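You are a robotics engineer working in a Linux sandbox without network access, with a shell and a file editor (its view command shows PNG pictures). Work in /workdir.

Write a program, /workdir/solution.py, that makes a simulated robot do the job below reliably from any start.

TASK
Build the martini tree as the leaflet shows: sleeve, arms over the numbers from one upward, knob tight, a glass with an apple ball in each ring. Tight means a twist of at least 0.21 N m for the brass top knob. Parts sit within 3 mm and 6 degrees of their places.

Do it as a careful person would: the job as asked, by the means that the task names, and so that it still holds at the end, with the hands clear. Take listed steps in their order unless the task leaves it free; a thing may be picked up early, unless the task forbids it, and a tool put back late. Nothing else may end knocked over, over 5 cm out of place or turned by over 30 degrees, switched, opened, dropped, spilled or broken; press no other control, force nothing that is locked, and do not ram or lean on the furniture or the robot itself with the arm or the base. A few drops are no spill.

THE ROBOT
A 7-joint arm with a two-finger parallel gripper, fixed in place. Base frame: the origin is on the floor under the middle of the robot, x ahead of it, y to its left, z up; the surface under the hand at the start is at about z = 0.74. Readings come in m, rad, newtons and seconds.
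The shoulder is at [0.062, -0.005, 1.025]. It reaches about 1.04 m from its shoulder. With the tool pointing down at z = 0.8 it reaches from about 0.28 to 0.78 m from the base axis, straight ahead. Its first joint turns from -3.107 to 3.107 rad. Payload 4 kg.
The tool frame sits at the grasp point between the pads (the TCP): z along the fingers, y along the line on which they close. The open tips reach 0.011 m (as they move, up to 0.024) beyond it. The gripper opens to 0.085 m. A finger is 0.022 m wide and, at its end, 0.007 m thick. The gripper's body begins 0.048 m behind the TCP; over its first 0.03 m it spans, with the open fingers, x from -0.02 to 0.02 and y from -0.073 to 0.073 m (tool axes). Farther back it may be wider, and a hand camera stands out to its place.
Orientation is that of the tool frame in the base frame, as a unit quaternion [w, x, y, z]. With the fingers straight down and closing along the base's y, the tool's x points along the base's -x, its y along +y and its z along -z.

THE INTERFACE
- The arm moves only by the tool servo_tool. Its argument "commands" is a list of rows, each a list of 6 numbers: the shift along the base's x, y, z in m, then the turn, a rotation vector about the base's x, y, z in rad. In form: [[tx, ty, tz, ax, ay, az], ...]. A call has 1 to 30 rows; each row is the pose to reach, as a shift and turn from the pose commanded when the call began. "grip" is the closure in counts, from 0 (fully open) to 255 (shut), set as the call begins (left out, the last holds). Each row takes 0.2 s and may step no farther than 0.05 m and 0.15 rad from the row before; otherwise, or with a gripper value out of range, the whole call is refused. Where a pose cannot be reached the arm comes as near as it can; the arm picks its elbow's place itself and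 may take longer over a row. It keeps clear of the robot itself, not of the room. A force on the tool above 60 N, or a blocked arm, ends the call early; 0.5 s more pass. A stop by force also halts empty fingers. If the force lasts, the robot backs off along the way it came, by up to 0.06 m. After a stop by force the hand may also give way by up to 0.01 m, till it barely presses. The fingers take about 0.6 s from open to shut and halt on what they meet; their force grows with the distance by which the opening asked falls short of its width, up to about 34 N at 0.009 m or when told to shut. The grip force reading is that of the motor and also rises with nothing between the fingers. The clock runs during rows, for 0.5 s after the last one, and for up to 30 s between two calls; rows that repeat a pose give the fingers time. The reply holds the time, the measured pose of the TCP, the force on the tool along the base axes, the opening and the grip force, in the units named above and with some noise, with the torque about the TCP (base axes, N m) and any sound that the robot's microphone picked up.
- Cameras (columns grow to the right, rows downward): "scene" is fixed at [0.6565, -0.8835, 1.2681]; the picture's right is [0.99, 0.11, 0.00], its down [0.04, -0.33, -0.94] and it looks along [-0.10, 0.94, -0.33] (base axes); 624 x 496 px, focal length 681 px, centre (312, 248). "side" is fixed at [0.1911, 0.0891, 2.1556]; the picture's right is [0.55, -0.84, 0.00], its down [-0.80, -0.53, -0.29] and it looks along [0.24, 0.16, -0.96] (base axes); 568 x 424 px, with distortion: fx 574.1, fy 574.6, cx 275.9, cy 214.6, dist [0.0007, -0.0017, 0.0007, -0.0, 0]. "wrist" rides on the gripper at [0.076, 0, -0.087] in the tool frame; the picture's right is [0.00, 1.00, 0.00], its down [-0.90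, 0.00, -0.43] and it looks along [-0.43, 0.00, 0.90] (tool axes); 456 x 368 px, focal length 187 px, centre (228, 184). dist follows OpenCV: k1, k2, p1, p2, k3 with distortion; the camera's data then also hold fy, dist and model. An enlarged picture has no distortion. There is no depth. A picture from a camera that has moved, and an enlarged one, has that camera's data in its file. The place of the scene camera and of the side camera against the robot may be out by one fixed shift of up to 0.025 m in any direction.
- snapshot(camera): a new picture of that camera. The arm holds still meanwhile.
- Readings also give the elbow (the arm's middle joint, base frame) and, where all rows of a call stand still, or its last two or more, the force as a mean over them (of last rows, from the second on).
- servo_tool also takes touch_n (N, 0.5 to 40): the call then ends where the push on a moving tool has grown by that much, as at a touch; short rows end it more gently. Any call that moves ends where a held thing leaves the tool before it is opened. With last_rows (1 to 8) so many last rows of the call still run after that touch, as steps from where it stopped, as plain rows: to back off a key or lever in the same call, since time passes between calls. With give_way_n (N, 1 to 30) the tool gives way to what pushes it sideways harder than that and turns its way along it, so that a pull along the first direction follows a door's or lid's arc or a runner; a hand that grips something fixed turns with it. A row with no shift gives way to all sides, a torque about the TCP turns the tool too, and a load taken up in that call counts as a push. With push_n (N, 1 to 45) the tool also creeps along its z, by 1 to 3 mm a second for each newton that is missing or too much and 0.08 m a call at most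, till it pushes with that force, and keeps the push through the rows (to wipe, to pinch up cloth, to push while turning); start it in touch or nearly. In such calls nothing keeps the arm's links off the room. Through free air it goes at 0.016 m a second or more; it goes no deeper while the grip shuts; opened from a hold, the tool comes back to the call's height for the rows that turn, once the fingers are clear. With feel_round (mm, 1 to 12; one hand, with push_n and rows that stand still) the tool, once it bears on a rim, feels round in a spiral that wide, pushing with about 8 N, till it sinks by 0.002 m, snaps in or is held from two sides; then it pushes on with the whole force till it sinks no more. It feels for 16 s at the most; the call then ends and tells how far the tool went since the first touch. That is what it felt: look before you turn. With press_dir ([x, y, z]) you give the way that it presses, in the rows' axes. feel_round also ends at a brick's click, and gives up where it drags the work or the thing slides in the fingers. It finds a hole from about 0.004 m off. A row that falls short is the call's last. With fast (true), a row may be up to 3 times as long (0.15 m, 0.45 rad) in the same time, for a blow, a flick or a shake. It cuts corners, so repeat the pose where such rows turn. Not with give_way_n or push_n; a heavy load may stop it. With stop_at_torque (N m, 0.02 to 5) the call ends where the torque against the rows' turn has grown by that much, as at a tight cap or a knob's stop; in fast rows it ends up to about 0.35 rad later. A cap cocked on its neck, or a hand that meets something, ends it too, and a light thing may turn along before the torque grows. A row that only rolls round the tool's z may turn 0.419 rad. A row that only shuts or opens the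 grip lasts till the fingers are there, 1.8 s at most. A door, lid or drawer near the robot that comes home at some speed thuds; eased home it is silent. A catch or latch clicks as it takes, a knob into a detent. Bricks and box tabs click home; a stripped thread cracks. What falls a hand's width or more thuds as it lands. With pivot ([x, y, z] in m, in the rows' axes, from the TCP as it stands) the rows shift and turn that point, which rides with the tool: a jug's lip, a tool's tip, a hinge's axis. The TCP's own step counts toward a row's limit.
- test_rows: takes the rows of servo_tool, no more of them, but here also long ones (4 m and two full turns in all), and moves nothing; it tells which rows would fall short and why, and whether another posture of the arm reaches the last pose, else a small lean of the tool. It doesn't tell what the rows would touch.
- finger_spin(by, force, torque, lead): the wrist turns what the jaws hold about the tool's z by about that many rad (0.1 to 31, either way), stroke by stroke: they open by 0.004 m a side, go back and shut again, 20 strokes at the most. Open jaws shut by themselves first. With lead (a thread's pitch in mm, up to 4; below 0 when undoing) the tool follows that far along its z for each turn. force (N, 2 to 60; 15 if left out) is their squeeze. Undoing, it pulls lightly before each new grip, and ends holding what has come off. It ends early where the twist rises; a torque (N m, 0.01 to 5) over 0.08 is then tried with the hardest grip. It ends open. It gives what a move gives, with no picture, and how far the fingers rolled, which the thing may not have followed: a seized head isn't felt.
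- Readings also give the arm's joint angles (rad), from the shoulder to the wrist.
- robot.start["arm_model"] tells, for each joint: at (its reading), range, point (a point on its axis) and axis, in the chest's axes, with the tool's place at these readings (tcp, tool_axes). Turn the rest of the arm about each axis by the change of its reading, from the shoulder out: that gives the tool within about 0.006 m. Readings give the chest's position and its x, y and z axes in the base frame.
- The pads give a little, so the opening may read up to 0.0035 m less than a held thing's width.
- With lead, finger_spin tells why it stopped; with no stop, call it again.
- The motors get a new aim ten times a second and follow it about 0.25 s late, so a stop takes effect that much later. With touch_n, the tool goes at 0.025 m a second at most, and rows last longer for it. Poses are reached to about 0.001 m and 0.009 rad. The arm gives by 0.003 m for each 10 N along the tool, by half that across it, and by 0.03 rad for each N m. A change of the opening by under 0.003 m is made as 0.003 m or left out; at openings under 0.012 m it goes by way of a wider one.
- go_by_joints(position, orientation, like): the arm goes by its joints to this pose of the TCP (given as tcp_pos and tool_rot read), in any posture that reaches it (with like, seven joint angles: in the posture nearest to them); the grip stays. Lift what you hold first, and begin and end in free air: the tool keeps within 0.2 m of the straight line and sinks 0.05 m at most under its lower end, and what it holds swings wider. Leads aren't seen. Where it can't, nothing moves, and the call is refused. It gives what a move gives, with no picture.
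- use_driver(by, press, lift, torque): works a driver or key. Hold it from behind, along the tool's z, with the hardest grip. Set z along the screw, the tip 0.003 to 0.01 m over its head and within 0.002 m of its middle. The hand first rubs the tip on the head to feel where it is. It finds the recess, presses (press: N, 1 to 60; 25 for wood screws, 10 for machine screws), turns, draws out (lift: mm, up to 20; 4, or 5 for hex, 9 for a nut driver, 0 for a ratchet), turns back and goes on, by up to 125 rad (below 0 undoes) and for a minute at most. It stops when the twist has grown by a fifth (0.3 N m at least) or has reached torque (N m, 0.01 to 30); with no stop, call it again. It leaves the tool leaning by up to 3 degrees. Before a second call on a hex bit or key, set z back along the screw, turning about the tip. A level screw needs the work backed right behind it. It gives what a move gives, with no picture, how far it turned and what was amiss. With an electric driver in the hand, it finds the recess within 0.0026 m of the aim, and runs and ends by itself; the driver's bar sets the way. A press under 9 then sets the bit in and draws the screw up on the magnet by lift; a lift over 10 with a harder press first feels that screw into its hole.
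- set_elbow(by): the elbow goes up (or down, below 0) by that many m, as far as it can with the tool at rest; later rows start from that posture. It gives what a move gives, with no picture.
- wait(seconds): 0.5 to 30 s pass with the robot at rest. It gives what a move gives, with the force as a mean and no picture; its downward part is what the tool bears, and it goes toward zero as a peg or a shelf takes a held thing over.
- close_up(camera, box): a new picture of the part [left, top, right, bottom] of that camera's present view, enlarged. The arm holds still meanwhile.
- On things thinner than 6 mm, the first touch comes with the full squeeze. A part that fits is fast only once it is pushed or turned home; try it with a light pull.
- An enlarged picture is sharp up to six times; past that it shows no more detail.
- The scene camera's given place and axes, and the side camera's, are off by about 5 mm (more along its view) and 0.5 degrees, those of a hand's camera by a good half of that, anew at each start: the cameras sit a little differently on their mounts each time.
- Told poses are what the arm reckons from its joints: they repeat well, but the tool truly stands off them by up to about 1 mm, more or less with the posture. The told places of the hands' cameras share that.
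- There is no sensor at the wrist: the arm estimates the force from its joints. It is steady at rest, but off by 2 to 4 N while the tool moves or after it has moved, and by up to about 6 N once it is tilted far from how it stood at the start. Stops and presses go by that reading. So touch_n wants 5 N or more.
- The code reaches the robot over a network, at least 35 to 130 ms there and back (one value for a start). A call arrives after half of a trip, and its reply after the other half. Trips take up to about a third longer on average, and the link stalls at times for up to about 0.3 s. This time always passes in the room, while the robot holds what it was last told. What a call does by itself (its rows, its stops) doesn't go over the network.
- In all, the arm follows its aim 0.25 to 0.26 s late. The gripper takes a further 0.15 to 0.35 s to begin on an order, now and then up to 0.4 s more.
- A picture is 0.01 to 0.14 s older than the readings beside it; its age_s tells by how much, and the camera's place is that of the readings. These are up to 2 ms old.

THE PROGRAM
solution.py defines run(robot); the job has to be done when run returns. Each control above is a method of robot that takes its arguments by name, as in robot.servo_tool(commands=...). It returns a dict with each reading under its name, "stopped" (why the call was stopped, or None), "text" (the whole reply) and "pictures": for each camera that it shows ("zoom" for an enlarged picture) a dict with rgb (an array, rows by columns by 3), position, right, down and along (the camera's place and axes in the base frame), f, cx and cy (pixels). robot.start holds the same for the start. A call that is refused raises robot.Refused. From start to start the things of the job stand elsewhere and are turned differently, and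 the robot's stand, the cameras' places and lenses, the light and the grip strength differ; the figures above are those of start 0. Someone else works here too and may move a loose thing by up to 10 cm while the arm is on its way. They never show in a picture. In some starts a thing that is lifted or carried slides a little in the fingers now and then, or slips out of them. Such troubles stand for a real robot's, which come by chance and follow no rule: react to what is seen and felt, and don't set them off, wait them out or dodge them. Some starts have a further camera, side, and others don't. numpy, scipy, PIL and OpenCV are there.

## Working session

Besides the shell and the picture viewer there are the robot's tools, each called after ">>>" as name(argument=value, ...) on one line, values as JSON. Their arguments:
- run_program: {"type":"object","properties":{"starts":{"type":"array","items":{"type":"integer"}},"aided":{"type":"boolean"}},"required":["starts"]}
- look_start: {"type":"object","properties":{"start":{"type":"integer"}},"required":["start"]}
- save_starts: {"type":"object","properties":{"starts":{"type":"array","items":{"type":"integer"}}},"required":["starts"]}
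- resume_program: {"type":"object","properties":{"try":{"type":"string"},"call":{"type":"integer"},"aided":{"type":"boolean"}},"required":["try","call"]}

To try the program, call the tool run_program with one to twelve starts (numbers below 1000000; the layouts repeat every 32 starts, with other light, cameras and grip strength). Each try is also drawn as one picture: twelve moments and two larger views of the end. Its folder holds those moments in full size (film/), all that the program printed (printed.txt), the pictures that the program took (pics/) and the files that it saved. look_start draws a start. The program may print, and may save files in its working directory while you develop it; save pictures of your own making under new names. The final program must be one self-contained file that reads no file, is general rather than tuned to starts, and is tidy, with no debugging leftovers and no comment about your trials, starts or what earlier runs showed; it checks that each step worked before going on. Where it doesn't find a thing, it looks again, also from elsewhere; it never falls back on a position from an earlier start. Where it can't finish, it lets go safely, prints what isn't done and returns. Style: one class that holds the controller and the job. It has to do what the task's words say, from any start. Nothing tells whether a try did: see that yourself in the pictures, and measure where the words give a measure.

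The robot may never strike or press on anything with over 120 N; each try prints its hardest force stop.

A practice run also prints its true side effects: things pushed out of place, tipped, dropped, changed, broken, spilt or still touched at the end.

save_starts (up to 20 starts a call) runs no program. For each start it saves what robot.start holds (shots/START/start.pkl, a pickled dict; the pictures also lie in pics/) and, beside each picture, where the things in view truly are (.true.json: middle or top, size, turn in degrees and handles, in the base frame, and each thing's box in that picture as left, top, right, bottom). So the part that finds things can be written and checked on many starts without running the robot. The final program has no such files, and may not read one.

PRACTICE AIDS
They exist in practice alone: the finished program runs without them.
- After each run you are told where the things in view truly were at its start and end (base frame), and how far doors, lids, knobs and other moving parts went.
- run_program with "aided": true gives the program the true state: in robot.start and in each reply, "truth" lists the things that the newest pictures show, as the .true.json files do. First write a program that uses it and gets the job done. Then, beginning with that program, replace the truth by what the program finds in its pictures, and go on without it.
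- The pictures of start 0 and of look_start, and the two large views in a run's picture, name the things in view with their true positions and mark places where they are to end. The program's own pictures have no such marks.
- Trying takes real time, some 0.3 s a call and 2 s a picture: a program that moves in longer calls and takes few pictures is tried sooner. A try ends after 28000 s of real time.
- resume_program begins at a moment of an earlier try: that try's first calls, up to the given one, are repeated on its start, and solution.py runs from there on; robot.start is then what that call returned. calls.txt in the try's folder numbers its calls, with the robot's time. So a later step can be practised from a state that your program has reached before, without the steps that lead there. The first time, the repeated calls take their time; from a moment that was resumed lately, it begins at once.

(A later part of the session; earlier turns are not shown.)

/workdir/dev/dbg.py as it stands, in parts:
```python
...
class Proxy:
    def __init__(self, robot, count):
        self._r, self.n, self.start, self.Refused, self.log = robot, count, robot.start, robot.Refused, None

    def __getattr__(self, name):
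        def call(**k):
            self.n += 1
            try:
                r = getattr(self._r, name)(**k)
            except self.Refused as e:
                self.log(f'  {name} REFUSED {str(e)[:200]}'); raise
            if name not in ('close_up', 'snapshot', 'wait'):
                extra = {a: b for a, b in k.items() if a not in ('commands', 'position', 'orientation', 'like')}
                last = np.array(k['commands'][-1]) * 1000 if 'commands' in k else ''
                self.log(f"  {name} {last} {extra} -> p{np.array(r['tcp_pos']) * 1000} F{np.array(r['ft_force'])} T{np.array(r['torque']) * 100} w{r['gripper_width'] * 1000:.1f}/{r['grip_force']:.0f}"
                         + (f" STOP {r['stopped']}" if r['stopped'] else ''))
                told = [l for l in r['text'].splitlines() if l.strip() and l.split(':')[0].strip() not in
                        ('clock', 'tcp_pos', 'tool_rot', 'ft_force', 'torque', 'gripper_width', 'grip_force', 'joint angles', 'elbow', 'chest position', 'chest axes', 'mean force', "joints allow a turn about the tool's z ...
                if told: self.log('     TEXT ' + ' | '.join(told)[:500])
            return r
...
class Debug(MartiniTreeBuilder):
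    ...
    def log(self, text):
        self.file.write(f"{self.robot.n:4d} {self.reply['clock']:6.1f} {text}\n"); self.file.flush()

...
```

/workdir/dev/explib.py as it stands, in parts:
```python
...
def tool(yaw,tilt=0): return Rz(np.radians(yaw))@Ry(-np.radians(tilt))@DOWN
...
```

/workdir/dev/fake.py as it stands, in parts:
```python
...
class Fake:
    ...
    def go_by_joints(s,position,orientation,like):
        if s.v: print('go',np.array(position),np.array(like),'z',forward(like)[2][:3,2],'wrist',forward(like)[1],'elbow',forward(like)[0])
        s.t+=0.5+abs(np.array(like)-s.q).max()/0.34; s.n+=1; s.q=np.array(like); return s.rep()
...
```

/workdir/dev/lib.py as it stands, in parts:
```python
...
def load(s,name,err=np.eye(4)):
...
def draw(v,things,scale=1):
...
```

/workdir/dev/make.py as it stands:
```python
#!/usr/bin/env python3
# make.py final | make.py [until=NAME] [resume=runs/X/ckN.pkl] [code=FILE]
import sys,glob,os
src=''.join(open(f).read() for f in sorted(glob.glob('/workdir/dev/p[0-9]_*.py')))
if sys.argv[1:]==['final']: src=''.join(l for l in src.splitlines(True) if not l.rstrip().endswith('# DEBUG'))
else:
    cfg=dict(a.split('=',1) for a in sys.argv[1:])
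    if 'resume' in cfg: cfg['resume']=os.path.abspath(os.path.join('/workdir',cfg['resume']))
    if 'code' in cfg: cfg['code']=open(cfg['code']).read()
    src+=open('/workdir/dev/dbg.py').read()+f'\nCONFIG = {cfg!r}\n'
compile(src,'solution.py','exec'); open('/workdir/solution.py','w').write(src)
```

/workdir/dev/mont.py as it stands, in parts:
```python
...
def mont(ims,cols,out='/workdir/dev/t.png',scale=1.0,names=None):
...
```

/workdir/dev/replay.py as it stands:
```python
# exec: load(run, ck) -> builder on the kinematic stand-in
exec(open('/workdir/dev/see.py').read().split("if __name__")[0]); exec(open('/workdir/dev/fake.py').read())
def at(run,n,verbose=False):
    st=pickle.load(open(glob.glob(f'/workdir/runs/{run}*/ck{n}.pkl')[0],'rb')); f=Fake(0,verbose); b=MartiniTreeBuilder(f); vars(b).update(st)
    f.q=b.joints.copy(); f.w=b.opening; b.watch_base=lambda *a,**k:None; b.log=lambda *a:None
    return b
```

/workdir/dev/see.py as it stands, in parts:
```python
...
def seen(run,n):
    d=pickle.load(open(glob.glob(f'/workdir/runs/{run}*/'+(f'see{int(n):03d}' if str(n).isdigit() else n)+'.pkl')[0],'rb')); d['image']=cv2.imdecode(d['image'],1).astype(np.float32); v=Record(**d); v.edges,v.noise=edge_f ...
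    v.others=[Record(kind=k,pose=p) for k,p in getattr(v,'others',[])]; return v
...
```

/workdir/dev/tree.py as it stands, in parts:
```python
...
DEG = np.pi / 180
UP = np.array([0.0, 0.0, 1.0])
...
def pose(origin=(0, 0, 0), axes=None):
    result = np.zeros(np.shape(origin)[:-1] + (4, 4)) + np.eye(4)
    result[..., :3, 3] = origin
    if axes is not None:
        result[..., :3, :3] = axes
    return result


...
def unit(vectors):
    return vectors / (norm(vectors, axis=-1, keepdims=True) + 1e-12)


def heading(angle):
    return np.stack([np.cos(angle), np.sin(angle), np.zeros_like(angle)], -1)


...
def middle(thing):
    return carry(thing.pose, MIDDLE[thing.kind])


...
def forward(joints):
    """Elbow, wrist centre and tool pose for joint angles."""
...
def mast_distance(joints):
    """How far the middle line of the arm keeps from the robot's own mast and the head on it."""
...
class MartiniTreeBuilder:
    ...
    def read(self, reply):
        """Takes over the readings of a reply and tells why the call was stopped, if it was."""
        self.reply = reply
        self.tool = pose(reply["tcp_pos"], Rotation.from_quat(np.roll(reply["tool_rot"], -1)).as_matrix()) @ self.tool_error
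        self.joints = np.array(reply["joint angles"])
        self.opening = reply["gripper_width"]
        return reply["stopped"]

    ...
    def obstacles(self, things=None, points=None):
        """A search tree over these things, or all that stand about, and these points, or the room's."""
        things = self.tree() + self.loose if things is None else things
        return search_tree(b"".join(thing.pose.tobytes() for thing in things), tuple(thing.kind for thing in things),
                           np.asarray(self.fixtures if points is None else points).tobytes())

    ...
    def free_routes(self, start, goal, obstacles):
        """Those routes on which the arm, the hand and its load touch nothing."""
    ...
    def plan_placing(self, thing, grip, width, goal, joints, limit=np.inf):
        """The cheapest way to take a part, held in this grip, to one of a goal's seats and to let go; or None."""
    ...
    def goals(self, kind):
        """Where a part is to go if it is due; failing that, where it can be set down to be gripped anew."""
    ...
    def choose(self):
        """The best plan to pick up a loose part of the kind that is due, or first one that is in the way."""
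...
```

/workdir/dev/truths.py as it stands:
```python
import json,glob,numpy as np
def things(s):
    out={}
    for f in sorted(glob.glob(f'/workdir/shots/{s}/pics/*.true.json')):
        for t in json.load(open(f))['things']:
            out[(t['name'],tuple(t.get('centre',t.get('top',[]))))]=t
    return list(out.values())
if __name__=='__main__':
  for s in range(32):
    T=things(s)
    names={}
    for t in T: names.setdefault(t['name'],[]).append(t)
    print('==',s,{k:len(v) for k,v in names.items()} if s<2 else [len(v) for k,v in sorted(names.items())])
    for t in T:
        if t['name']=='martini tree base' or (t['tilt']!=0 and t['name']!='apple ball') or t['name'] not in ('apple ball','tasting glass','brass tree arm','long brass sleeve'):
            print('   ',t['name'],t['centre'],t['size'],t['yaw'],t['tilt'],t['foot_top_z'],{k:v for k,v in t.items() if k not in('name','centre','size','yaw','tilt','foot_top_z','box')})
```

```bash
cd /workdir; cat > dev/t_r.py <<'EOF'
exec(open('/workdir/dev/replay.py').read())
np.set_printoptions(precision=2,suppress=True,linewidth=200)
Q=[]
for f in sorted(glob.glob('/workdir/runs/02[01]*/ck*.pkl')):
    st=pickle.load(open(f,'rb')); Q.append(st['joints'])
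    if st['joints'][5]<0.2: print(f.split('/')[-2:],st['joints'])
Q=np.array(Q); print(len(Q),Q.min(0),Q.max(0))
for run,ck in (('021_start3',168),('021_start2',153),('021_start6',99)):
  try:
    b=at(run,ck); thing=b.held
    print(run,ck,'q',b.joints, 'tool',b.tool[:3,3], b.tool[:3,2])
    plan=next(filter(None,(b.plan_placing(thing,thing.grip,thing.width,g,b.joints) for g in b.goals(thing.kind)))) if thing else b.choose()
    print(' goal',plan.joints[0],plan.path[0][:3,3],plan.path[0][:3,2])
    for r in islice(b.free_routes(b.joints,plan.joints[0],b.obstacles()),2):
        print('  route'); 
        for q in r: print('    ',q,forward(q)[2][:3,3],forward(q)[2][:3,2], mast_distance(q))
  except Exception as e: print(run,ck,repr(e))
EOF
OMP_NUM_THREADS=1 python dev/t_r.py; grep -h -B3 -A2 REFUSED runs/021_start{2,3,4,6}/log.txt | cut -c1-130
```

```text
417 [-1.45  0.24 -1.18  0.12 -1.47  0.46 -2.68] [1.53 1.4  0.76 2.29 1.62 1.74 2.62]
021_start3 168 q [ 0.88  0.62 -0.08  1.89 -0.58  1.05  2.48] tool [0.14 0.37 0.86] [-0.58  0.07 -0.81]
 goal [ 1.1   0.58 -0.    1.29  0.6   1.51 -2.  ] [0.43 0.34 1.03] [ 0.41 -0.42 -0.81]
  route
     [ 0.88  0.62 -0.08  1.89 -0.58  1.05  2.48] [0.14 0.37 0.86] [-0.58  0.07 -0.81] 0.17842370407677582
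     [ 0.93  0.51 -0.    1.83 -0.58  1.21  2.42] [0.14 0.37 0.92] [-0.58  0.07 -0.81] 0.1369863964672946
     [ 1.1   0.55 -0.    1.15  0.6   1.65 -1.91] [0.43 0.34 1.09] [ 0.41 -0.42 -0.81] 0.12476146486074587
     [ 1.1   0.58 -0.    1.29  0.6   1.51 -2.  ] [0.43 0.34 1.03] [ 0.41 -0.42 -0.81] 0.13373960404988777
  route
     [ 0.88  0.62 -0.08  1.89 -0.58  1.05  2.48] [0.14 0.37 0.86] [-0.58  0.07 -0.81] 0.17842370407677582
     [ 0.93  0.51 -0.    1.83 -0.58  1.21  2.42] [0.14 0.37 0.92] [-0.58  0.07 -0.81] 0.1369863964672946
     [ 1.01  0.5  -0.    1.44  0.01  1.51  0.26] [0.27 0.34 0.99] [-0.15 -0.26 -0.95] 0.12314400520543864
     [ 1.1   0.55 -0.    1.15  0.6   1.65 -1.91] [0.43 0.34 1.09] [ 0.41 -0.42 -0.81] 0.12476146486074587
     [ 1.1   0.58 -0.    1.29  0.6   1.51 -2.  ] [0.43 0.34 1.03] [ 0.41 -0.42 -0.81] 0.13373960404988777
021_start2 153 IndexError('list index out of range')
021_start6 99 IndexError('list index out of range')
 157  229.7 SEE 21 arm(held) 0.83  d[-1.3 -0.1 -0.5] r[ 0.4 -0.1 -0.8] at[418.5 581.8 819.8] tilt 0.2
 157  229.7 CHECKPOINT ck157 STEP arm 0 held arm real 293 cpu 53
 158  229.7   go_by_joints  {} -> p[425.3 573.8 974.1] F[-0.6  1.9 -3.8] T[19.  5. -5.] w27.5/25
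 159  231.7   go_by_joints REFUSED it found no way there; nothing moved
 160  231.7   go_by_joints  {} -> p[ 425.   573.5 1093.5] F[ 0.   2.4 -4.3] T[35. 21.  6.] w27.5/25
 161  233.7   go_by_joints  {} -> p[ 371.2  434.2 1052.9] F[-1.2  1.3 -2.6] T[-24.   9.  12.] w27.5/25
--
 168  222.6 SEE 25 arm(held) 0.90  d[-0.5 -2.1 -0. ] r[ 0.2 -0.1 -1.5] at[126.1 368.6 828.1] tilt 0.2
 168  222.6 CHECKPOINT ck168 STEP arm 1 held arm real 289 cpu 53
 169  222.6   go_by_joints  {} -> p[137.6 367.9 923.5] F[-0.6 -0.8  0.5] T[ 14. -23.  -3.] w27.5/25
 170  224.1   go_by_joints REFUSED it found no way there; nothing moved
 171  224.1   go_by_joints  {} -> p[139.  367.9 983.7] F[ 0.4 -0.5 -1. ] T[-2.  3.  7.] w27.5/25
 172  225.5   go_by_joints REFUSED it found no way there; nothing moved
 173  225.5   go_by_joints  {} -> p[ 141.3  367.9 1043.5] F[-1.  -0.1  0.6] T[ -4. -18.  11.] w27.5/26
 174  226.9   go_by_joints REFUSED it found no way there; nothing moved
 174  226.9 MISHAP found no free route
 175  228.0 CHECKPOINT ck175 STEP arm 1 held arm real 294 cpu 53
--
 277  378.6 SEE 52 arm(held) 0.82  d[-1.9 -0.2 -0.3] r[ 0.3 -0.1 -0.9] at[451.1 213.3 827.8] tilt 0.2
 277  378.6 CHECKPOINT ck277 STEP arm 3 held arm real 391 cpu 57
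 278  378.6   go_by_joints  {} -> p[457.7 206.6 985.7] F[-1.4 -1.9 -0.9] T[ 19. -23. -35.] w27.6/30
 279  380.8   go_by_joints REFUSED it found no way there; nothing moved
 280  380.8   go_by_joints REFUSED it found no way there; nothing moved
 281  380.8   go_by_joints  {} -> p[ 458.7  204.9 1106.5] F[-1.8  0.1 -1.6] T[  6. -17.  -2.] w27.6/30
 282  383.3   go_by_joints  {} -> p[ 460.7   68.  1153.6] F[ 1.7  0.8 -1.3] T[-14.  31. -10.] w27.6/30
--
 101  138.9 SEE 8 sleeve(held) 0.91  d[0.2 0.  0.3] r[-0.   0.1 12.1] at[291.9 433.2 827.6] tilt 0.2
 101  138.9 CHECKPOINT ck101 STEP sleeve 0 held sleeve real 223 cpu 44
 102  138.9   go_by_joints  {} -> p[ 283.7  440.4 1089.8] F[ 2.3  0.5 -1.8] T[ 0. 37. 22.] w27.7/27
 103  141.7   go_by_joints REFUSED it found no way there; nothing moved
 104  141.7   go_by_joints  {} -> p[ 289.4  452.4 1146.8] F[ 2.  -1.5 -3.1] T[ 9. 36. 41.] w27.7/27
 105  143.1   go_by_joints  {} -> p[ 363.4  330.8 1079.3] F[ 1.1  0.5 -2.7] T[-10.  26.   0.] w27.7/27
--
 137  195.6 SEE 16 arm(held) 0.87  d[-1.3 -2.   0.1] r[ 0.   0.3 -0.9] at[291.  508.1 827.4] tilt 1.2
 137  195.6 CHECKPOINT ck137 STEP arm 0 held arm real 265 cpu 48
 138  195.6   go_by_joints  {} -> p[303.7 505.6 980.6] F[-0.6  1.8 -4.1] T[-2. 52. 18.] w28.1/27
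 139  197.2   go_by_joints REFUSED it found no way there; nothing moved
 140  197.2   go_by_joints  {} -> p[ 275.4  364.8 1059. ] F[ 0.8  0.9 -2.1] T[-7. 24.  6.] w28.1/26
 141  205.1 WATCH here 0.92 best 0.92 [0 0]
```

```bash
cd /workdir; python - <<'EOF'
import re
s=open('dev/dbg.py').read()
s=s.replace("""                self.log(f'  {name} REFUSED {str(e)[:200]}'); raise""","""                self.n -= 1
                self.log(f'  {name} REFUSED {str(e)[:200]} from {np.round(self.q, 2).tolist()} like {np.round(k.get("like", []), 2).tolist()}'); raise
            self.q = r.get('joint angles', self.q)""")
s=s.replace("""robot, count, robot.start, robot.Refused, None
""","""robot, count, robot.start, robot.Refused, None
        self.q = robot.start['joint angles']
""")
s=s.replace("""                last = np.array(k['commands'][-1]) * 1000 if 'commands' in k else ''
""","""                last = np.array(k['commands'][-1]) * 1000 if 'commands' in k else ''
                if 'like' in k: last, extra = np.round(k['like'], 2).tolist(), f"off {abs(np.array(k['like']) - self.q).max():.2f}"
""")
open('dev/dbg.py','w').write(s)
EOF
cat > dev/x_ref.py <<'EOF'
def go(q):
    t = forward(q)[2]
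    try:
        b.read(b.robot.go_by_joints(position=t[:3,3].tolist(), orientation=np.roll(Rotation.from_matrix(t[:3,:3]).as_quat(),1).tolist(), like=list(map(float,q))))
        return True
    except b.robot.Refused:
        return False
a=np.array([0.93,0.45,0,1.75,-0.58,1.21,2.42]); go(a)
for q in ([1.1,0.55,0,1.15,0.6,1.65,-1.91],[1.01,0.5,0,1.44,0.01,1.51,0.26],[0.93,0.45,0,1.75,-0.58,1.21,-1.9],[0.93,0.45,0,1.75,-0.58,1.21,0.26],[1.1,0.55,0,1.15,0.6,1.65,2.42],[1.01,0.5,0,1.44,0.01,1.51,2.42],
          [0.93,0.45,0,1.75,-0.58,0.3,2.42],[0.93,0.45,0,1.75,-0.58,-0.3,2.42],[0.93,0.45,0,1.75,-0.58,-1.0,2.42]):
    if go(np.array(q)): go(a)
EOF
python dev/make.py resume=runs/021_start3/ck168.pkl code=dev/x_ref.py
```

```text
(no output)
```

>>> resume_program(try="021_start3", call=168)

```text
start 3: the program ran to its end; ended at 300 s after 17 calls; force stops 0; side effects: mt arm0 is still touched; picture: runs/022_start3/film.png
truly, at the start (base frame, m): martini tree base middle [0.492, 0.282, 0.858], turned -90.0 degrees; long brass sleeve middle [0.323, 0.409, 0.783], turned 16.0 degrees; brass tree arm middle [0.107, 0.416, 0.762], turned 112.0 degrees; tasting glass middle [0.809, 0.213, 0.782], turned -19.0 degrees; apple ball middle [0.498, 0.023, 0.759], turned -46.0 degrees; brass tree arm middle [0.188, 0.443, 0.762], turned 131.0 degrees; tasting glass middle [0.652, 0.27, 0.763], turned 3.0 degrees; apple ball middle [0.607, 0.01, 0.759], turned 179.0 degrees; brass tree arm middle [0.235, 0.484, 0.762], turned 131.0 degrees; tasting glass middle [0.557, 0.067, 0.79], turned -46.0 degrees; apple ball middle [0.57, -0.016, 0.759], turned 180.0 degrees; brass tree arm middle [0.282, 0.524, 0.762], turned 131.0 degrees; tasting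 glass middle [0.742, 0.122, 0.79], turned -46.0 degrees; apple ball middle [0.591, -0.086, 0.759], turned 50.0 degrees; brass tree arm middle [0.337, 0.687, 0.754], turned -171.0 degrees; tasting glass middle [0.681, 0.062, 0.79], turned -46.0 degrees
truly, at the end (base frame, m): martini tree base middle [0.492, 0.282, 0.858], turned -90.0 degrees; long brass sleeve middle [0.492, 0.282, 0.789], turned -33.0 degrees; brass tree arm middle [0.135, 0.45, 0.94], turned 111.0 degrees; tasting glass middle [0.809, 0.213, 0.782], turned -19.0 degrees; apple ball middle [0.498, 0.023, 0.759], turned -46.0 degrees; brass tree arm middle [0.188, 0.443, 0.762], turned 131.0 degrees; tasting glass middle [0.652, 0.27, 0.763], turned 3.0 degrees; apple ball middle [0.607, 0.01, 0.759], turned 179.0 degrees; brass tree arm middle [0.235, 0.484, 0.762], turned 131.0 degrees; tasting glass middle [0.557, 0.067, 0.79], turned -46.0 degrees; apple ball middle [0.57, -0.016, 0.759], turned 180.0 degrees; brass tree arm middle [0.282, 0.524, 0.762], turned 131.0 degrees; tasting glass middle [0.742, 0.122, 0.79], turned -46.0 degrees; apple ball middle [0.591, -0.086, 0.759], turned 50.0 degrees; brass tree arm middle [0.445, 0.282, 0.837], turned -180.0 degrees; tasting glass middle [0.681, 0.062, 0.79], turned -46.0 degrees
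real 59 cpu 1 calls 183
```

```bash
cd /workdir; cut -c1-250 runs/022_start3/log.txt
```

```text
 169  222.6   go_by_joints [0.93, 0.45, 0.0, 1.75, -0.58, 1.21, 2.42] off 0.07 -> p[161.6 401.7 959.4] F[-0.3 -1.8  0.7] T[ 21. -21. -15.] w27.5/26
 169  223.8   go_by_joints REFUSED it found no way there; nothing moved from [0.88, 0.45, -0.07, 1.74, -0.55, 1.2, 2.39] like [1.1, 0.55, 0.0, 1.15, 0.6, 1.65, -1.91]
 170  223.8   go_by_joints [1.01, 0.5, 0.0, 1.44, 0.01, 1.51, 0.26] off 0.01 -> p[276.  337.8 985.4] F[0.6 0.9 0.4] T[-1. 13. 11.] w27.5/26
 171  230.8   go_by_joints [0.93, 0.45, 0.0, 1.75, -0.58, 1.21, 2.42] off 0.07 -> p[161.8 401.7 959. ] F[-0.1 -0.5  1.5] T[  3. -24.   0.] w27.5/26
 171  237.7   go_by_joints REFUSED it found no way there; nothing moved from [0.88, 0.45, -0.07, 1.75, -0.55, 1.2, 2.39] like [0.93, 0.45, 0.0, 1.75, -0.58, 1.21, -1.9]
 172  237.7   go_by_joints [0.93, 0.45, 0.0, 1.75, -0.58, 1.21, 0.26] off 0.01 -> p[162.  401.8 958.9] F[-0.7  0.2 -0.9] T[ -9. -15.  -3.] w27.5/26
 173  244.6   go_by_joints [0.93, 0.45, 0.0, 1.75, -0.58, 1.21, 2.42] off 0.07 -> p[161.8 402.1 959.1] F[ 0.5  0.  -1.1] T[4. 3. 4.] w27.5/26
 174  251.6   go_by_joints [1.1, 0.55, 0.0, 1.15, 0.6, 1.65, 2.42] off 0.03 -> p[ 430.9  344.3 1093.7] F[ 1.3  0.8 -0.6] T[ -7.  30. -10.] w27.5/26
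 175  255.7   go_by_joints [0.93, 0.45, 0.0, 1.75, -0.58, 1.21, 2.42] off 0.07 -> p[162.1 401.9 959. ] F[ 0.5 -1.   0.7] T[  7. -16.  -1.] w27.5/26
 176  259.8   go_by_joints [1.01, 0.5, 0.0, 1.44, 0.01, 1.51, 2.42] off 0.01 -> p[276.1 337.6 985.7] F[ 0.8 -0.9  0.5] T[ 4. -3.  6.] w27.5/26
 177  262.1   go_by_joints [0.93, 0.45, 0.0, 1.75, -0.58, 1.21, 2.42] off 0.07 -> p[161.6 401.8 958.5] F[ 1.  -1.2  0.2] T[ 14.   7. -11.] w27.5/26
 178  264.5   go_by_joints [0.93, 0.45, 0.0, 1.75, -0.58, 0.3, 2.42] off 0.02 -> p[397.4 535.9 983.1] F[-0.2 -1.5  0.2] T[ 33.   6. -28.] w27.5/26
 179  267.8   go_by_joints [0.93, 0.45, 0.0, 1.75, -0.58, 1.21, 2.42] off 0.06 -> p[161.8 401.7 959.2] F[-0.6  0.3  0.1] T[-10. -10. -16.] w27.5/26
 180  271.1   go_by_joints [0.93, 0.45, 0.0, 1.75, -0.58, -0.3, 2.42] off 0.04 -> p[ 531.   548.3 1106.8] F[-0.2 -1.3 -0.5] T[ 27.   6. -39.] w27.5/26
 181  276.9   go_by_joints [0.93, 0.45, 0.0, 1.75, -0.58, 1.21, 2.42] off 0.06 -> p[161.7 402.  958.7] F[ 0.3 -1.   0.4] T[15. -1. -8.] w27.5/26
 182  282.6   go_by_joints [0.93, 0.45, 0.0, 1.75, -0.58, -1.0, 2.42] off 0.01 -> p[ 593.3  476.2 1296.7] F[ 1.  -1.7  1.1] T[ -4.  34. -18.] w27.5/26
 183  291.4   go_by_joints [0.93, 0.45, 0.0, 1.75, -0.58, 1.21, 2.42] off 0.07 -> p[161.7 401.9 959.3] F[0.5 0.  0. ] T[-4.  0. 16.] w27.5/26
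```

```bash
cd /workdir; grep -h STOCK runs/021_start21/log.txt | cut -c1-700 | head -6; grep -h STOCK runs/021_start4/log.txt | cut -c1-600; python - <<'EOF'
import sys; sys.path.insert(0,'/workdir/dev')
from truths import things
for n in (21,4):
    print(n,[(t['name'].split()[-1],[round(1000*x) for x in t.get('middle',t.get('top'))]) for t in things(n)])
EOF
```

```text
  86   86.7 STOCK 14 a0.91[291. 151. 755.]<21 a0.89[389. 202. 756.]<0 a0.86[513. 207. 756.]<0 a0.85[451. 204. 756.]<0 a0.85[624. 231. 754.]<7 s0.88[548.  94. 783.]<0 g0.76[ 482. -325.  798.]<0 g0.76[ 398. -335.  797.]<1 g0.76[ 567. -314.  798.]<0 g0.73[ 493. -414.  798.]<0 g0.64[ 641. -400.  791.]<1 b0.79[ 428. -401.  758.]<0 b0.78[ 382. -403.  759.]<0 k0.80[411.  85. 766.]<2
 149  181.8 STOCK 17 a0.91[291. 151. 755.]<21 a0.89[389. 202. 756.]<0 a0.86[513. 207. 756.]<0 a0.85[451. 204. 756.]<0 a0.85[624. 231. 754.]<7 s0.88[548.  94. 783.]<0 g0.76[ 482. -325.  798.]<0 g0.76[ 398. -335.  797.]<1 g0.76[ 567. -314.  798.]<0 g0.73[ 493. -414.  798.]<0 g0.64[ 641. -400.  791.]<1 b0.79[ 428. -401.  758.]<0 b0.78[ 382. -403.  759.]<0 k0.80[411.  85. 766.]<2 b0.81[ 323. -334.  758.]<0 b0.69[ 353. -422.  754.]<0 b0.62[ 279. -419.  750.]<0
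 684 1081.2 STOCK 3 b0.82[ 383. -402.  758.]<0 b0.78[ 323. -335.  757.]<0 b0.62[ 353. -422.  754.]<0
 747 1147.2 STOCK 4 b0.82[ 383. -402.  758.]<0 b0.78[ 323. -335.  757.]<0 b0.62[ 353. -422.  754.]<0 b0.68[ 278. -419.  749.]<0
 876 1325.0 STOCK 3 b0.84[ 382. -402.  759.]<0 b0.65[ 353. -422.  754.]<0 b0.62[ 279. -419.  749.]<0
 981 1471.7 STOCK 3 b0.83[ 382. -402.  759.]<0 b0.62[ 353. -421.  755.]<0 b0.54[ 279. -418.  750.]<0
  84   93.2 STOCK 17 a0.85[296. 229. 757.]<0 a0.83[391. 262. 757.]<0 a0.81[515. 262. 757.]<1 a0.78[453. 261. 757.]<0 a0.66[628. 283. 752.]<6 s0.78[441. 155. 784.]<0 g0.74[ 483. -330.  800.]<0 g0.71[ 568. -330.  799.]<0 g0.69[ 398. -240.  799.]<0 g0.54[ 501. -151.  765.]<83 g0.54[ 665. -335.  791.]<0 b0.81[ 405. -352.  760.]<0 b0.75[ 375. -305.  760.]<1 b0.68[ 325. -365.  761.]<2 b0.66[ 271. -302.  753.]<0 b0.63[ 320. -169.  753.]<1 k0.68[517.  74. 757.]<145
 432  574.7 STOCK 8 g0.75[ 483. -330.  800.]<0 g0.70[ 568. -330.  799.]<0 g0.68[ 397. -240.  799.]<1 g0.55[ 665. -335.  791.]<0 b0.77[ 405. -352.  760.]<0 b0.73[ 325. -366.  761.]<1 b0.70[ 375. -305.  760.]<0 b0.65[ 320. -169.  753.]<1
 496  660.8 STOCK 11 g0.75[ 483. -330.  800.]<0 g0.70[ 568. -330.  799.]<0 g0.68[ 397. -240.  799.]<1 g0.55[ 665. -335.  791.]<0 b0.77[ 405. -352.  760.]<0 b0.73[ 325. -366.  761.]<1 b0.70[ 375. -305.  760.]<0 b0.65[ 320. -169.  753.]<1 g0.58[324. 424. 790.]<1 b0.59[ 271. -301.  749.]<0 k0.61[448. 382. 755.]<93Traceback (most recent call last):
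  File "<stdin>", line 4, in <module>
TypeError: 'NoneType' object is not iterable
```

```bash
cd /workdir; cat dev/truths.py; cat > dev/t_r.py <<'EOF'
exec(open('/workdir/dev/see.py').read().split("if __name__")[0])
run,n,ck=sys.argv[1:4]
st=pickle.load(open(glob.glob(f'/workdir/runs/{run}*/ck{ck}.pkl')[0],'rb'))
V=[seen(run,os.path.basename(f)[:-4]) for f in sorted(glob.glob(f'/workdir/runs/{run}*/surv{n}_*.pkl'))]
mont([draw(V[i],st['loose'],0.42) for i in range(len(V))],3)
EOF
OMP_NUM_THREADS=1 python dev/t_r.py 021_start21 86 149
```

```text
import json,glob,numpy as np
def things(s):
    out={}
    for f in sorted(glob.glob(f'/workdir/shots/{s}/pics/*.true.json')):
        for t in json.load(open(f))['things']:
            out[(t['name'],tuple(t.get('centre',t.get('top',[]))))]=t
    return list(out.values())
if __name__=='__main__':
  for s in range(32):
    T=things(s)
    names={}
    for t in T: names.setdefault(t['name'],[]).append(t)
    print('==',s,{k:len(v) for k,v in names.items()} if s<2 else [len(v) for k,v in sorted(names.items())])
    for t in T:
        if t['name']=='martini tree base' or (t['tilt']!=0 and t['name']!='apple ball') or t['name'] not in ('apple ball','tasting glass','brass tree arm','long brass sleeve'):
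            print('   ',t['name'],t['centre'],t['size'],t['yaw'],t['tilt'],t['foot_top_z'],{k:v for k,v in t.items() if k not in('name','centre','size','yaw','tilt','foot_top_z','box')})
```

View /workdir/dev/t.png

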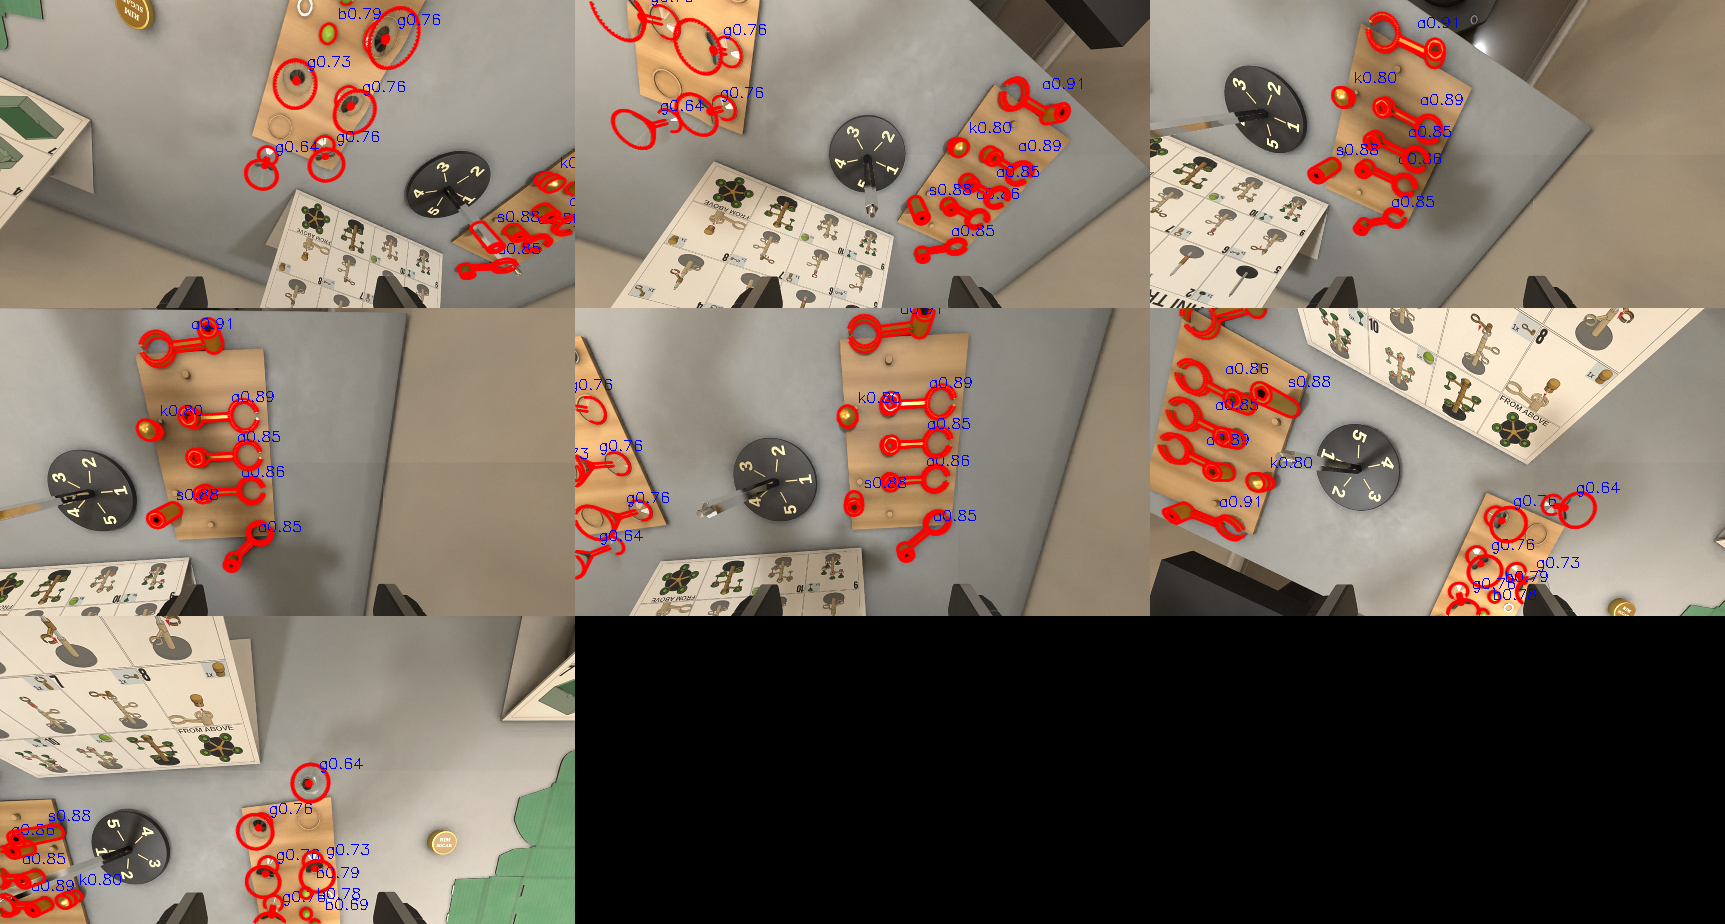

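```bash
cd /workdir; cat > dev/t_r.py <<'EOF'
exec(open('/workdir/dev/replay.py').read())
np.set_printoptions(precision=2,suppress=True,linewidth=200)
for d in sorted(glob.glob('/workdir/runs/021*')):
    cks=sorted(int(os.path.basename(f)[2:-4]) for f in glob.glob(d+'/ck*.pkl'))
    st=next(s for s in (pickle.load(open(f'{d}/ck{n}.pkl','rb')) for n in cks) if s['loose'])
    c=st['base'].pose[:3,3]; B=st['boards']; along=unit(B[1].pose[:3,3]-B[0].pose[:3,3]); along*=np.sign(along[1]); out=np.cross(along,UP)
    f=lambda p:np.array([(p-c)@along,(p-c)@out])
    P=np.array([f(middle(t)) for t in st['loose']])
    print(d[-8:],'base',c[:2],'out',out[:2],'boards',[f(b.pose[:3,3]) for b in B],'parts',P.min(0),P.max(0),'robot',f(np.zeros(3)))
allp=[]
for s in range(32):
    T=true_things(s); c=np.array(next(t['centre'] for t in T if 'base' in t['name']))
    o=np.array([1,0,0.]) if s in (1,4,16,21,30) else heading(np.array(44*DEG)); a=np.cross(UP,o)
    P=np.array([[(t['centre']-c)@a,(t['centre']-c)@o] for t in T]); allp.append(np.r_[P.min(0),P.max(0)])
print(np.array(allp).min(0),np.array(allp).max(0),np.median(allp,0))
EOF
OMP_NUM_THREADS=1 python dev/t_r.py
```

```text
1_start1 base [ 0.47 -0.15] out [1.   0.01] boards [array([-0.25, -0.02]), array([ 0.28, -0.02])] parts [-0.36 -0.18] [0.32 0.19] robot [ 0.15 -0.47]
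_start12 base [0.43 0.45] out [0.72 0.69] boards [array([ 0.22, -0.07]), array([-0.3 , -0.07])] parts [-0.45 -0.23] [0.34 0.16] robot [-0.03 -0.62]
1_start2 base [0.49 0.27] out [0.73 0.69] boards [array([ 0.24, -0.03]), array([-0.29, -0.03])] parts [-0.45 -0.19] [0.36 0.22] robot [ 0.14 -0.54]
_start21 base [ 0.52 -0.05] out [1.   0.06] boards [array([ 0.23, -0.05]), array([-0.32, -0.05])] parts [-0.36 -0.26] [0.27 0.13] robot [ 0.08 -0.51]
_start25 base [0.55 0.26] out [0.72 0.7 ] boards [array([ 0.25, -0.02]), array([-0.29, -0.02])] parts [-0.37 -0.17] [0.34 0.13] robot [ 0.2  -0.57]
1_start3 base [0.49 0.28] out [0.72 0.69] boards [array([-0.25, -0.05]), array([ 0.3 , -0.05])] parts [-0.33 -0.18] [0.4  0.18] robot [ 0.14 -0.55]
1_start4 base [ 0.49 -0.02] out [ 1. -0.] boards [array([ 0.25, -0.04]), array([-0.28, -0.04])] parts [-0.35 -0.22] [0.3  0.17] robot [ 0.01 -0.49]
1_start6 base [0.43 0.36] out [0.7  0.71] boards [array([ 0.23, -0.05]), array([-0.28, -0.05])] parts [-0.37 -0.21] [0.27 0.17] robot [ 0.06 -0.55]
[-0.44 -0.26  0.24  0.12] [-0.3  -0.15  0.4   0.25] [-0.36 -0.19  0.32  0.17]
```

```bash
cd /workdir; grep -h -e STOCK runs/021_start6/log.txt | cut -c1-330; grep -h -B9 "is not where it was" runs/021_start6/log.txt | cut -c1-200; echo; grep -h -e STOCK runs/021_start2/log.txt | cut -c1-600;  grep -h -B9 "is not where it was" runs/021_start2/log.txt | cut -c1-200; echo;  grep -h -e STOCK runs/021_start1/log.txt | cut -c1-400;  grep -h -B9 "is not where it was" runs/021_start1/log.txt | cut -c1-200
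```

```text
  85   85.4 STOCK 17 a0.89[173. 453. 756.]<0 a0.88[313. 624. 755.]<12 a0.88[258. 544. 756.]<0 a0.80[216. 498. 756.]<0 a0.69[112. 378. 754.]<6 s0.92[292. 434. 783.]<0 g0.81[520. 121. 797.]<1 g0.79[646. 235. 798.]<0 g0.78[583. 178. 797.]<1 g0.77[644. 111. 797.]<0 g0.61[814. 213. 763.]<81 b0.86[565.  -1. 757.]<1 b0.82[513.  29. 757
 242  330.9 STOCK 15 a0.90[112. 378. 755.]<16 a0.88[215. 498. 756.]<0 a0.88[173. 452. 756.]<0 a0.85[313. 623. 755.]<10 g0.79[644. 111. 797.]<0 g0.78[646. 235. 798.]<1 g0.77[520. 121. 797.]<1 g0.75[583. 178. 798.]<0 g0.58[813. 213. 764.]<81 b0.80[565.  -1. 758.]<1 b0.79[513.  29. 758.]<1 b0.78[596.  79. 758.]<0 b0.75[490.  70. 75
 155  228.7 CHECKPOINT ck155 STEP arm 1  real 290 cpu 49
 155  228.7 PICK arm at [112.3 378.4 753.8] cost 1.1 lean 36 
 156  228.7   go_by_joints  {} -> p[ 367.4  376.9 1100.9] F[ 1.9  0.7 -0.8] T[ 4. 30. 15.] w38.6/0
 157  233.6   go_by_joints  {} -> p[ 141.8  338.1 1060.4] F[-0.5  1.2  0.3] T[-3. -4. 10.] w38.6/0
 158  247.3 WATCH here 0.92 best 0.92 [0 0]
 159  247.3   go_by_joints  {} -> p[142.4 336.7 860.4] F[-0.8 -0.2 -1.1] T[9. 3. 3.] w38.6/0
 161  250.7   servo_tool [0. 0. 0. 0. 0. 0.] {'grip': 138} -> p[142.4 336.8 860.4] F[-0.6 -0.5 -1.6] T[10.  8.  0.] w38.6/0
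 163  251.4 WATCH here 0.92 best 0.92 [0 0]
 164  251.4 SEE 22 arm 0.42 NOT THERE d[0. 0. 0.] r[0. 0. 0.] at[135.6 337.4 743.9] tilt 5.9
 164  251.4 MISHAP the arm is not where it was

  85   90.1 STOCK 17 a0.87[103. 398. 756.]<0 a0.85[320. 480. 756.]<0 a0.85[276. 436. 756.]<0 a0.84[232. 392. 756.]<0 a0.82[397. 624. 748.]<0 s0.85[463. 461. 783.]<0 g0.73[588.  28. 799.]<1 g0.67[648.  88. 799.]<0 g0.61[896.  42. 765.]<83 g0.57[628. 205. 765.]<83 g0.54[837. 213. 790.]<0 b0.85[504.  10. 751.]<1 b0.78[591. -44. 760.]<0 b0.76[544. -30. 759.]<1 b0.72[657. -90. 760.]<0 b0.69[639. -10. 760.]<0 k0.73[356. 360. 765.]<2
 538  917.0 STOCK 6 g0.65[896.  42. 765.]<83 b0.83[504.  10. 751.]<0 b0.77[591. -45. 760.]<0 b0.75[640. -10. 759.]<0 b0.75[544. -30. 759.]<2 b0.69[657. -90. 760.]<1
 601  995.0 STOCK 7 g0.65[896.  42. 765.]<83 b0.83[504.  10. 751.]<0 b0.77[591. -45. 760.]<0 b0.75[640. -10. 759.]<0 b0.75[544. -30. 759.]<2 b0.69[657. -90. 760.]<1 g0.43[293. 707. 764.]<82
 451  819.4 PICK glass at [224.7 626.3 790.1] cost 0.7 lean -0 
 452  819.4 WATCH here 0.88 best 0.88 [0 0]
 453  819.4   go_by_joints  {} -> p[226.6 625.5 916.6] F[ 1.6 -1.3 -0.9] T[28. 28. -6.] w68.0/0
 455  823.8   servo_tool [0. 0. 0. 0. 0. 0.] {'grip': 51} -> p[226.7 625.5 916.8] F[ 2.  -1.7 -0.9] T[28. 27. -4.] w68.0/0
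 457  824.6 WATCH here 0.89 best 0.89 [0 0]
 458  824.6 SEE 106 glass 0.70  d[ 0.1  1.3 -0. ] r[-0.   0.2  0.1] at[224.1 627.5 740.1] tilt 0.7
 459  824.6   servo_tool [  0.1   1.1 -55.2   3.7   5.7   1.8] {'touch_n': 8} -> p[226.7 625.8 861.8] F[ 0.4 -0.3 -0.2] T[23.  8. 11.] w68.0/0
 460  828.1 WATCH here 0.89 best 0.89 [0 0]
 461  828.1 SEE 107 glass 0.00 NOT THERE d[0. 0. 0.] r[0. 0. 0.] at[224.1 627.5 740.1] tilt 0.7
 461  828.1 MISHAP the glass is not where it was

  91  116.4 STOCK 17 a0.88[390. 166. 757.]<0 a0.87[329. 175. 757.]<0 a0.86[513. 148. 757.]<0 a0.82[640. 172. 754.]<7 a0.82[451. 157. 757.]<0 s0.86[428.  60. 784.]<0 g0.77[ 393. -347.  798.]<1 g0.74[ 563. -334.  798.]<0 g0.74[ 478. -340.  798.]<0 g0.72[ 486. -430.  798.]<0 g0.58[ 669. -430.  790.]<1 b0.87[ 309. -417.  758.]<0 b0.81[ 338. -475.  758.]<0 b0.80[ 295. -285.  751.]<1 b0.79[ 476. -509.  
 353  478.3 STOCK 12 a0.82[635. 153. 754.]<7 g0.76[ 393. -347.  798.]<1 g0.74[ 478. -341.  798.]<0 g0.73[ 563. -334.  798.]<0 g0.72[ 485. -431.  797.]<0 g0.57[ 669. -431.  790.]<0 b0.81[ 309. -417.  758.]<0 b0.79[ 476. -509.  750.]<0 b0.78[ 341. -417.  759.]<0 b0.77[ 338. -475.  758.]<0 b0.77[ 295. -285.  751.]<0 k0.76[292.  61. 767.]<1
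 441  610.9 STOCK 12 a0.87[682. 222. 749.]<0 g0.79[ 394. -347.  798.]<1 g0.74[ 479. -341.  798.]<0 g0.74[ 563. -334.  798.]<0 g0.72[ 485. -431.  797.]<0 g0.60[ 669. -431.  790.]<0 b0.82[ 309. -417.  757.]<1 b0.81[ 341. -418.  758.]<1 b0.80[ 338. -475.  757.]<0 b0.80[ 477. -509.  749.]<1 b0.77[ 295. -285.  750.]<0 k0.76[292.  62. 767.]<0
 633 1081.8 STOCK 10 g0.76[ 478. -340.  798.]<1 g0.75[ 389. -347.  799.]<5 g0.74[ 563. -334.  798.]<0 g0.70[ 485. -431.  797.]<0 g0.59[ 669. -431.  790.]<0 b0.85[ 341. -418.  758.]<1 b0.84[ 309. -417.  758.]<0 b0.77[ 338. -475.  758.]<0 b0.76[ 477. -509.  750.]<0 b0.75[ 295. -285.  751.]<1
 759 1237.7 STOCK 9 g0.77[ 486. -430.  798.]<0 g0.75[ 563. -334.  798.]<0 g0.65[ 417. -221.  764.]<84 g0.59[ 669. -431.  790.]<0 b0.83[ 341. -417.  759.]<0 b0.79[ 309. -417.  758.]<0 b0.78[ 476. -509.  750.]<1 b0.76[ 338. -475.  758.]<0 b0.75[ 295. -285.  751.]<1
 850 1362.3 STOCK 9 g0.79[ 486. -430.  798.]<0 g0.75[ 563. -334.  798.]<0 g0.61[ 417. -221.  764.]<84 g0.58[ 669. -431.  790.]<0 b0.87[ 309. -417.  758.]<1 b0.80[ 295. -285.  751.]<1 b0.80[ 477. -509.  749.]<1 b0.79[ 341. -418.  758.]<1 b0.77[ 338. -476.  757.]<1
 354  478.3   go_by_joints  {} -> p[655.4 116.5 919.9] F[ 0.1 -0.7  0.7] T[-5. -8. 14.] w38.9/0
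 355  505.8 WATCH here 0.93 best 0.93 [0 0]
 356  505.8   go_by_joints  {} -> p[657.1 115.5 860.1] F[1.4 1.8 0.5] T[-25.  18. -13.] w38.9/0
 358  508.2   servo_tool [0. 0. 0. 0. 0. 0.] {'grip': 138} -> p[657.2 115.6 860.9] F[1.3 1.9 0.6] T[-24.  18. -15.] w38.9/0
 360  509.0 WATCH here 0.93 best 0.93 [0 0]
 361  509.0 SEE 57 arm 0.88  d[ 0.  -1.5 -0.7] r[ 0.3 -0.4 -0.1] at[652.8 107.7 742. ] tilt 6.9
 362  509.0   servo_tool [ -2.4  -4.4 -55.9   3.8  -8.5  -3.3] {'touch_n': 8} -> p[654.7 111.7 805.1] F[ 0.7  0.2 -0.1] T[-20.   4.  10.] w38.9/0
 363  512.5 WATCH here 0.93 best 0.93 [0 0]
 364  512.5 SEE 58 arm -0.04 NOT THERE d[0. 0. 0.] r[0. 0. 0.] at[652.8 107.7 742. ] tilt 6.9
 364  512.5 MISHAP the arm is not where it was
```

```bash
cd /workdir; grep -h -e "PICK knob" -e "SEE [0-9]* knob " runs/021_start4/log.txt | cut -c1-150 | head -24;  grep -h -e "PICK knob" -e "SEE [0-9]* knob " runs/021_start12/log.txt | cut -c1-150; sed -n '/ck347/,/MISHAP/p' runs/021_start4/log.txt | cut -c1-200
```

```text
  91  140.7 SEE 1 knob 0.55  d[ 0.  -0.3 -1.9] r[0.4 0.4 1.8] at[523.5  65.9 770. ] tilt 144.7
 141  216.9 PICK knob at [516.7  74.1 757.3] cost 8.1 lean 144 to park
 148  224.8 SEE 20 knob 0.81  d[ 0.4  0.3 -1.4] r[-0.  -0.  -0.1] at[523.5  66.4 770.7] tilt 145.4
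 151  228.2 SEE 21 knob 0.77  d[-0.5  0.1  0.4] r[0.2 0.2 0.3] at[523.1  66.5 771. ] tilt 145.1
 164  246.2 SEE 24 knob 0.76  d[ 1.9  2.  -1.4] r[-3.  -1.8  0.4] at[474.  421.3 754.2] tilt 93.3
 332  460.2 PICK knob at [464.9 436.9 753.2] cost 5.5 lean 96 to park
 340  476.9 SEE 66 knob 0.66  d[ 0.4 -0.6  1.4] r[ 0.9  0.5 -0.1] at[474.4 420.7 755.3] tilt 92.2
 343  480.2 SEE 67 knob 0.69  d[0.1 0.  0.1] r[ 0.3  0.2 -0.2] at[474.4 420.7 755.3] tilt 91.9
 355  496.0 SEE 70 knob 0.35 NOT THERE d[0. 0. 0.] r[0. 0. 0.] at[462.3 369.2 755.3] tilt 90.3
 369  522.4 SEE 77 knob 0.07 NOT THERE d[0. 0. 0.] r[0. 0. 0.] at[492.6 -14.7 964.9] tilt 0.1
 496  660.8 PICK knob at [448.2 382.2 754.5] cost 5.8 lean 96 to park
 504  699.3 SEE 78 knob 0.63  d[-0.2  0.1 -0.5] r[ 0.4  0.2 -0. ] at[456.4 366.5 754.7] tilt 92.2
 507  702.7 SEE 79 knob 0.70  d[0.4 0.1 0.4] r[ 0.2  0.1 -0.3] at[456.7 366.6 755. ] tilt 91.9
 519  717.7 SEE 82 knob 0.67  d[ 0.4  0.6 -0.9] r[-2.2 -1.3 -0.8] at[481.9 379.4 754.9] tilt 92.2
 519  717.7 PICK knob at [473.2 395.1 754.3] cost 5.2 lean 96 to park
 526  731.6 SEE 83 knob 0.62  d[-0.2 -0.3  0. ] r[-0.  -0.   0.3] at[481.9 379.1 755. ] tilt 92.2
 529  735.0 SEE 84 knob 0.70  d[-0.1  0.3  0.1] r[ 0.3  0.2 -0.3] at[481.7 379.4 755. ] tilt 91.9
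 541  749.5 SEE 87 knob 0.65  d[-3.9 -2.  -0.8] r[-1.7 -1.1 -1.3] at[467.2 367.3 754.7] tilt 92.0
 541  749.5 PICK knob at [458.6 383.1 754.1] cost 5.1 lean 96 to park
 548  764.0 SEE 88 knob 0.62  d[-0.   0.2  0.2] r[-0.1 -0.1  0.1] at[467.2 367.5 754.9] tilt 92.1
 551  767.4 SEE 89 knob 0.70  d[0.1 0.1 0.4] r[ 0.3  0.1 -0.6] at[467.2 367.5 755.2] tilt 91.8
 563  781.9 SEE 92 knob 0.64  d[ 2.4  1.8 -0.7] r[-1.8 -1.1 -0.4] at[463.9 371.1 754.6] tilt 92.2
 563  781.9 PICK knob at [454.9 386.7 753.9] cost 5.2 lean 96 to park
 570  794.2 SEE 93 knob 0.63  d[0.  0.  0.1] r[-0.1 -0.   0.1] at[463.9 371.2 754.7] tilt 92.3
 115  172.5 PICK knob at [331.2 464.2 756.8] cost 8.5 lean -132 to park
 123  185.0 SEE 14 knob 0.87  d[ 0.4 -0.5 -0.6] r[ 0.1 -0.  -0.6] at[332.9 473.8 771.1] tilt 145.6
 126  188.4 SEE 15 knob 0.89  d[0.3 0.1 0.5] r[-0.2  0.  -0.1] at[333.2 473.9 771.5] tilt 145.4
 138  207.4 SEE 18 knob 0.88  d[-0.1 -1.9  0.2] r[1.5 2.5 0.4] at[359.9 273.  756. ] tilt 93.0
 301  413.1 PICK knob at [375.5 264.  755. ] cost 5.5 lean 96 to park
 311  440.2 SEE 59 knob 0.74  d[-1.5 -0.3 -1.8] r[-0. -0.  0.] at[358.4 272.7 754.2] tilt 92.9
 314  443.6 SEE 60 knob 0.77  d[ 0.1 -0.   0.5] r[-0.1 -0.2  0.2] at[358.5 272.6 754.5] tilt 92.7
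 327  461.8 SEE 63 knob 0.74  d[-2.4 -1.1 -1.4] r[2.5 1.5 0.6] at[394.6 280.7 754.4] tilt 93.0
 327  461.8 PICK knob at [403.7 265.2 753.5] cost 4.8 lean 60 to park
 334  468.5 SEE 64 knob 0.83  d[-0.3  0.3  0.5] r[-0.4 -0.3 -0. ] at[394.3 281.  754.8] tilt 92.5
 337  471.9 SEE 65 knob 0.79  d[-0.4  0.3  0.3] r[-0.3 -0.2  0. ] at[393.9 281.4 754.9] tilt 92.2
 367  524.5 SEE 68 knob 0.77  d[-0.4 -0.5 -1.9] r[ 0.   0.3 -0.4] at[ 15.6 555.6 737.8] tilt 0.5
 367  524.5 PICK knob at [ 15.7 555.6 755.8] cost 1.0 lean -0 
 375  531.7 SEE 69 knob 0.69  d[ 1.1  0.5 -1. ] r[ 0.3 -0.5 -0.1] at[ 16.8 556.1 736.9] tilt 0.2
 378  535.1 SEE 70 knob 0.69  d[-0.2 -0.2  1. ] r[ 0.  -0.1 -0. ] at[ 16.7 555.9 737.9] tilt 0.2
 401  733.4 SEE 76 knob 0.82  d[ 0.1 -1.1 -2. ] r[-0.   0.  -0.2] at[426.1 445.7 962.1] tilt 0.2
 347  486.2 CHECKPOINT ck347 STEP knob 0 held knob real 486 cpu 70
 348  486.2 WATCH here 0.95 best 0.95 [0 0]
 349  486.2   go_by_joints  {} -> p[451.5 388.8 828.9] F[ 0.2  0.6 -0.2] T[-15.  14.  -4.] w29.7/30
 351  489.4 SEE 69 knob(held) 0.74  d[-0.  -0.4 -0. ] r[-0.3 -0.2  0.6] at[461.6 368.8 815.1] tilt 90.3
 352  489.4   servo_tool [  0.5   0.4 -61.    5.    2.4 -12.1] {'touch_n': 6} -> p[452.6 389.4 769. ] F[ 0.3 -1.6  3.6] T[19. 25.  3.] w29.7/30
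 353  492.8   servo_tool [0. 0. 0. 0. 0. 0.] {'grip': 132} -> p[452.7 389.5 767.8] F[0.6 0.1 2. ] T[ 7. 17. 18.] w41.1/0
 354  494.0   servo_tool [ 4.  -5.6 70.5 -3.6 -1.4  2.2] {} -> p[456.7 383.7 838.8] F[-0.5 -0.8  1. ] T[ 33.   6. -12.] w41.1/0
 355  496.0 SEE 70 knob 0.35 NOT THERE d[0. 0. 0.] r[0. 0. 0.] at[462.3 369.2 755.3] tilt 90.3
 355  496.0 MISHAP the knob is not where it was let go
```

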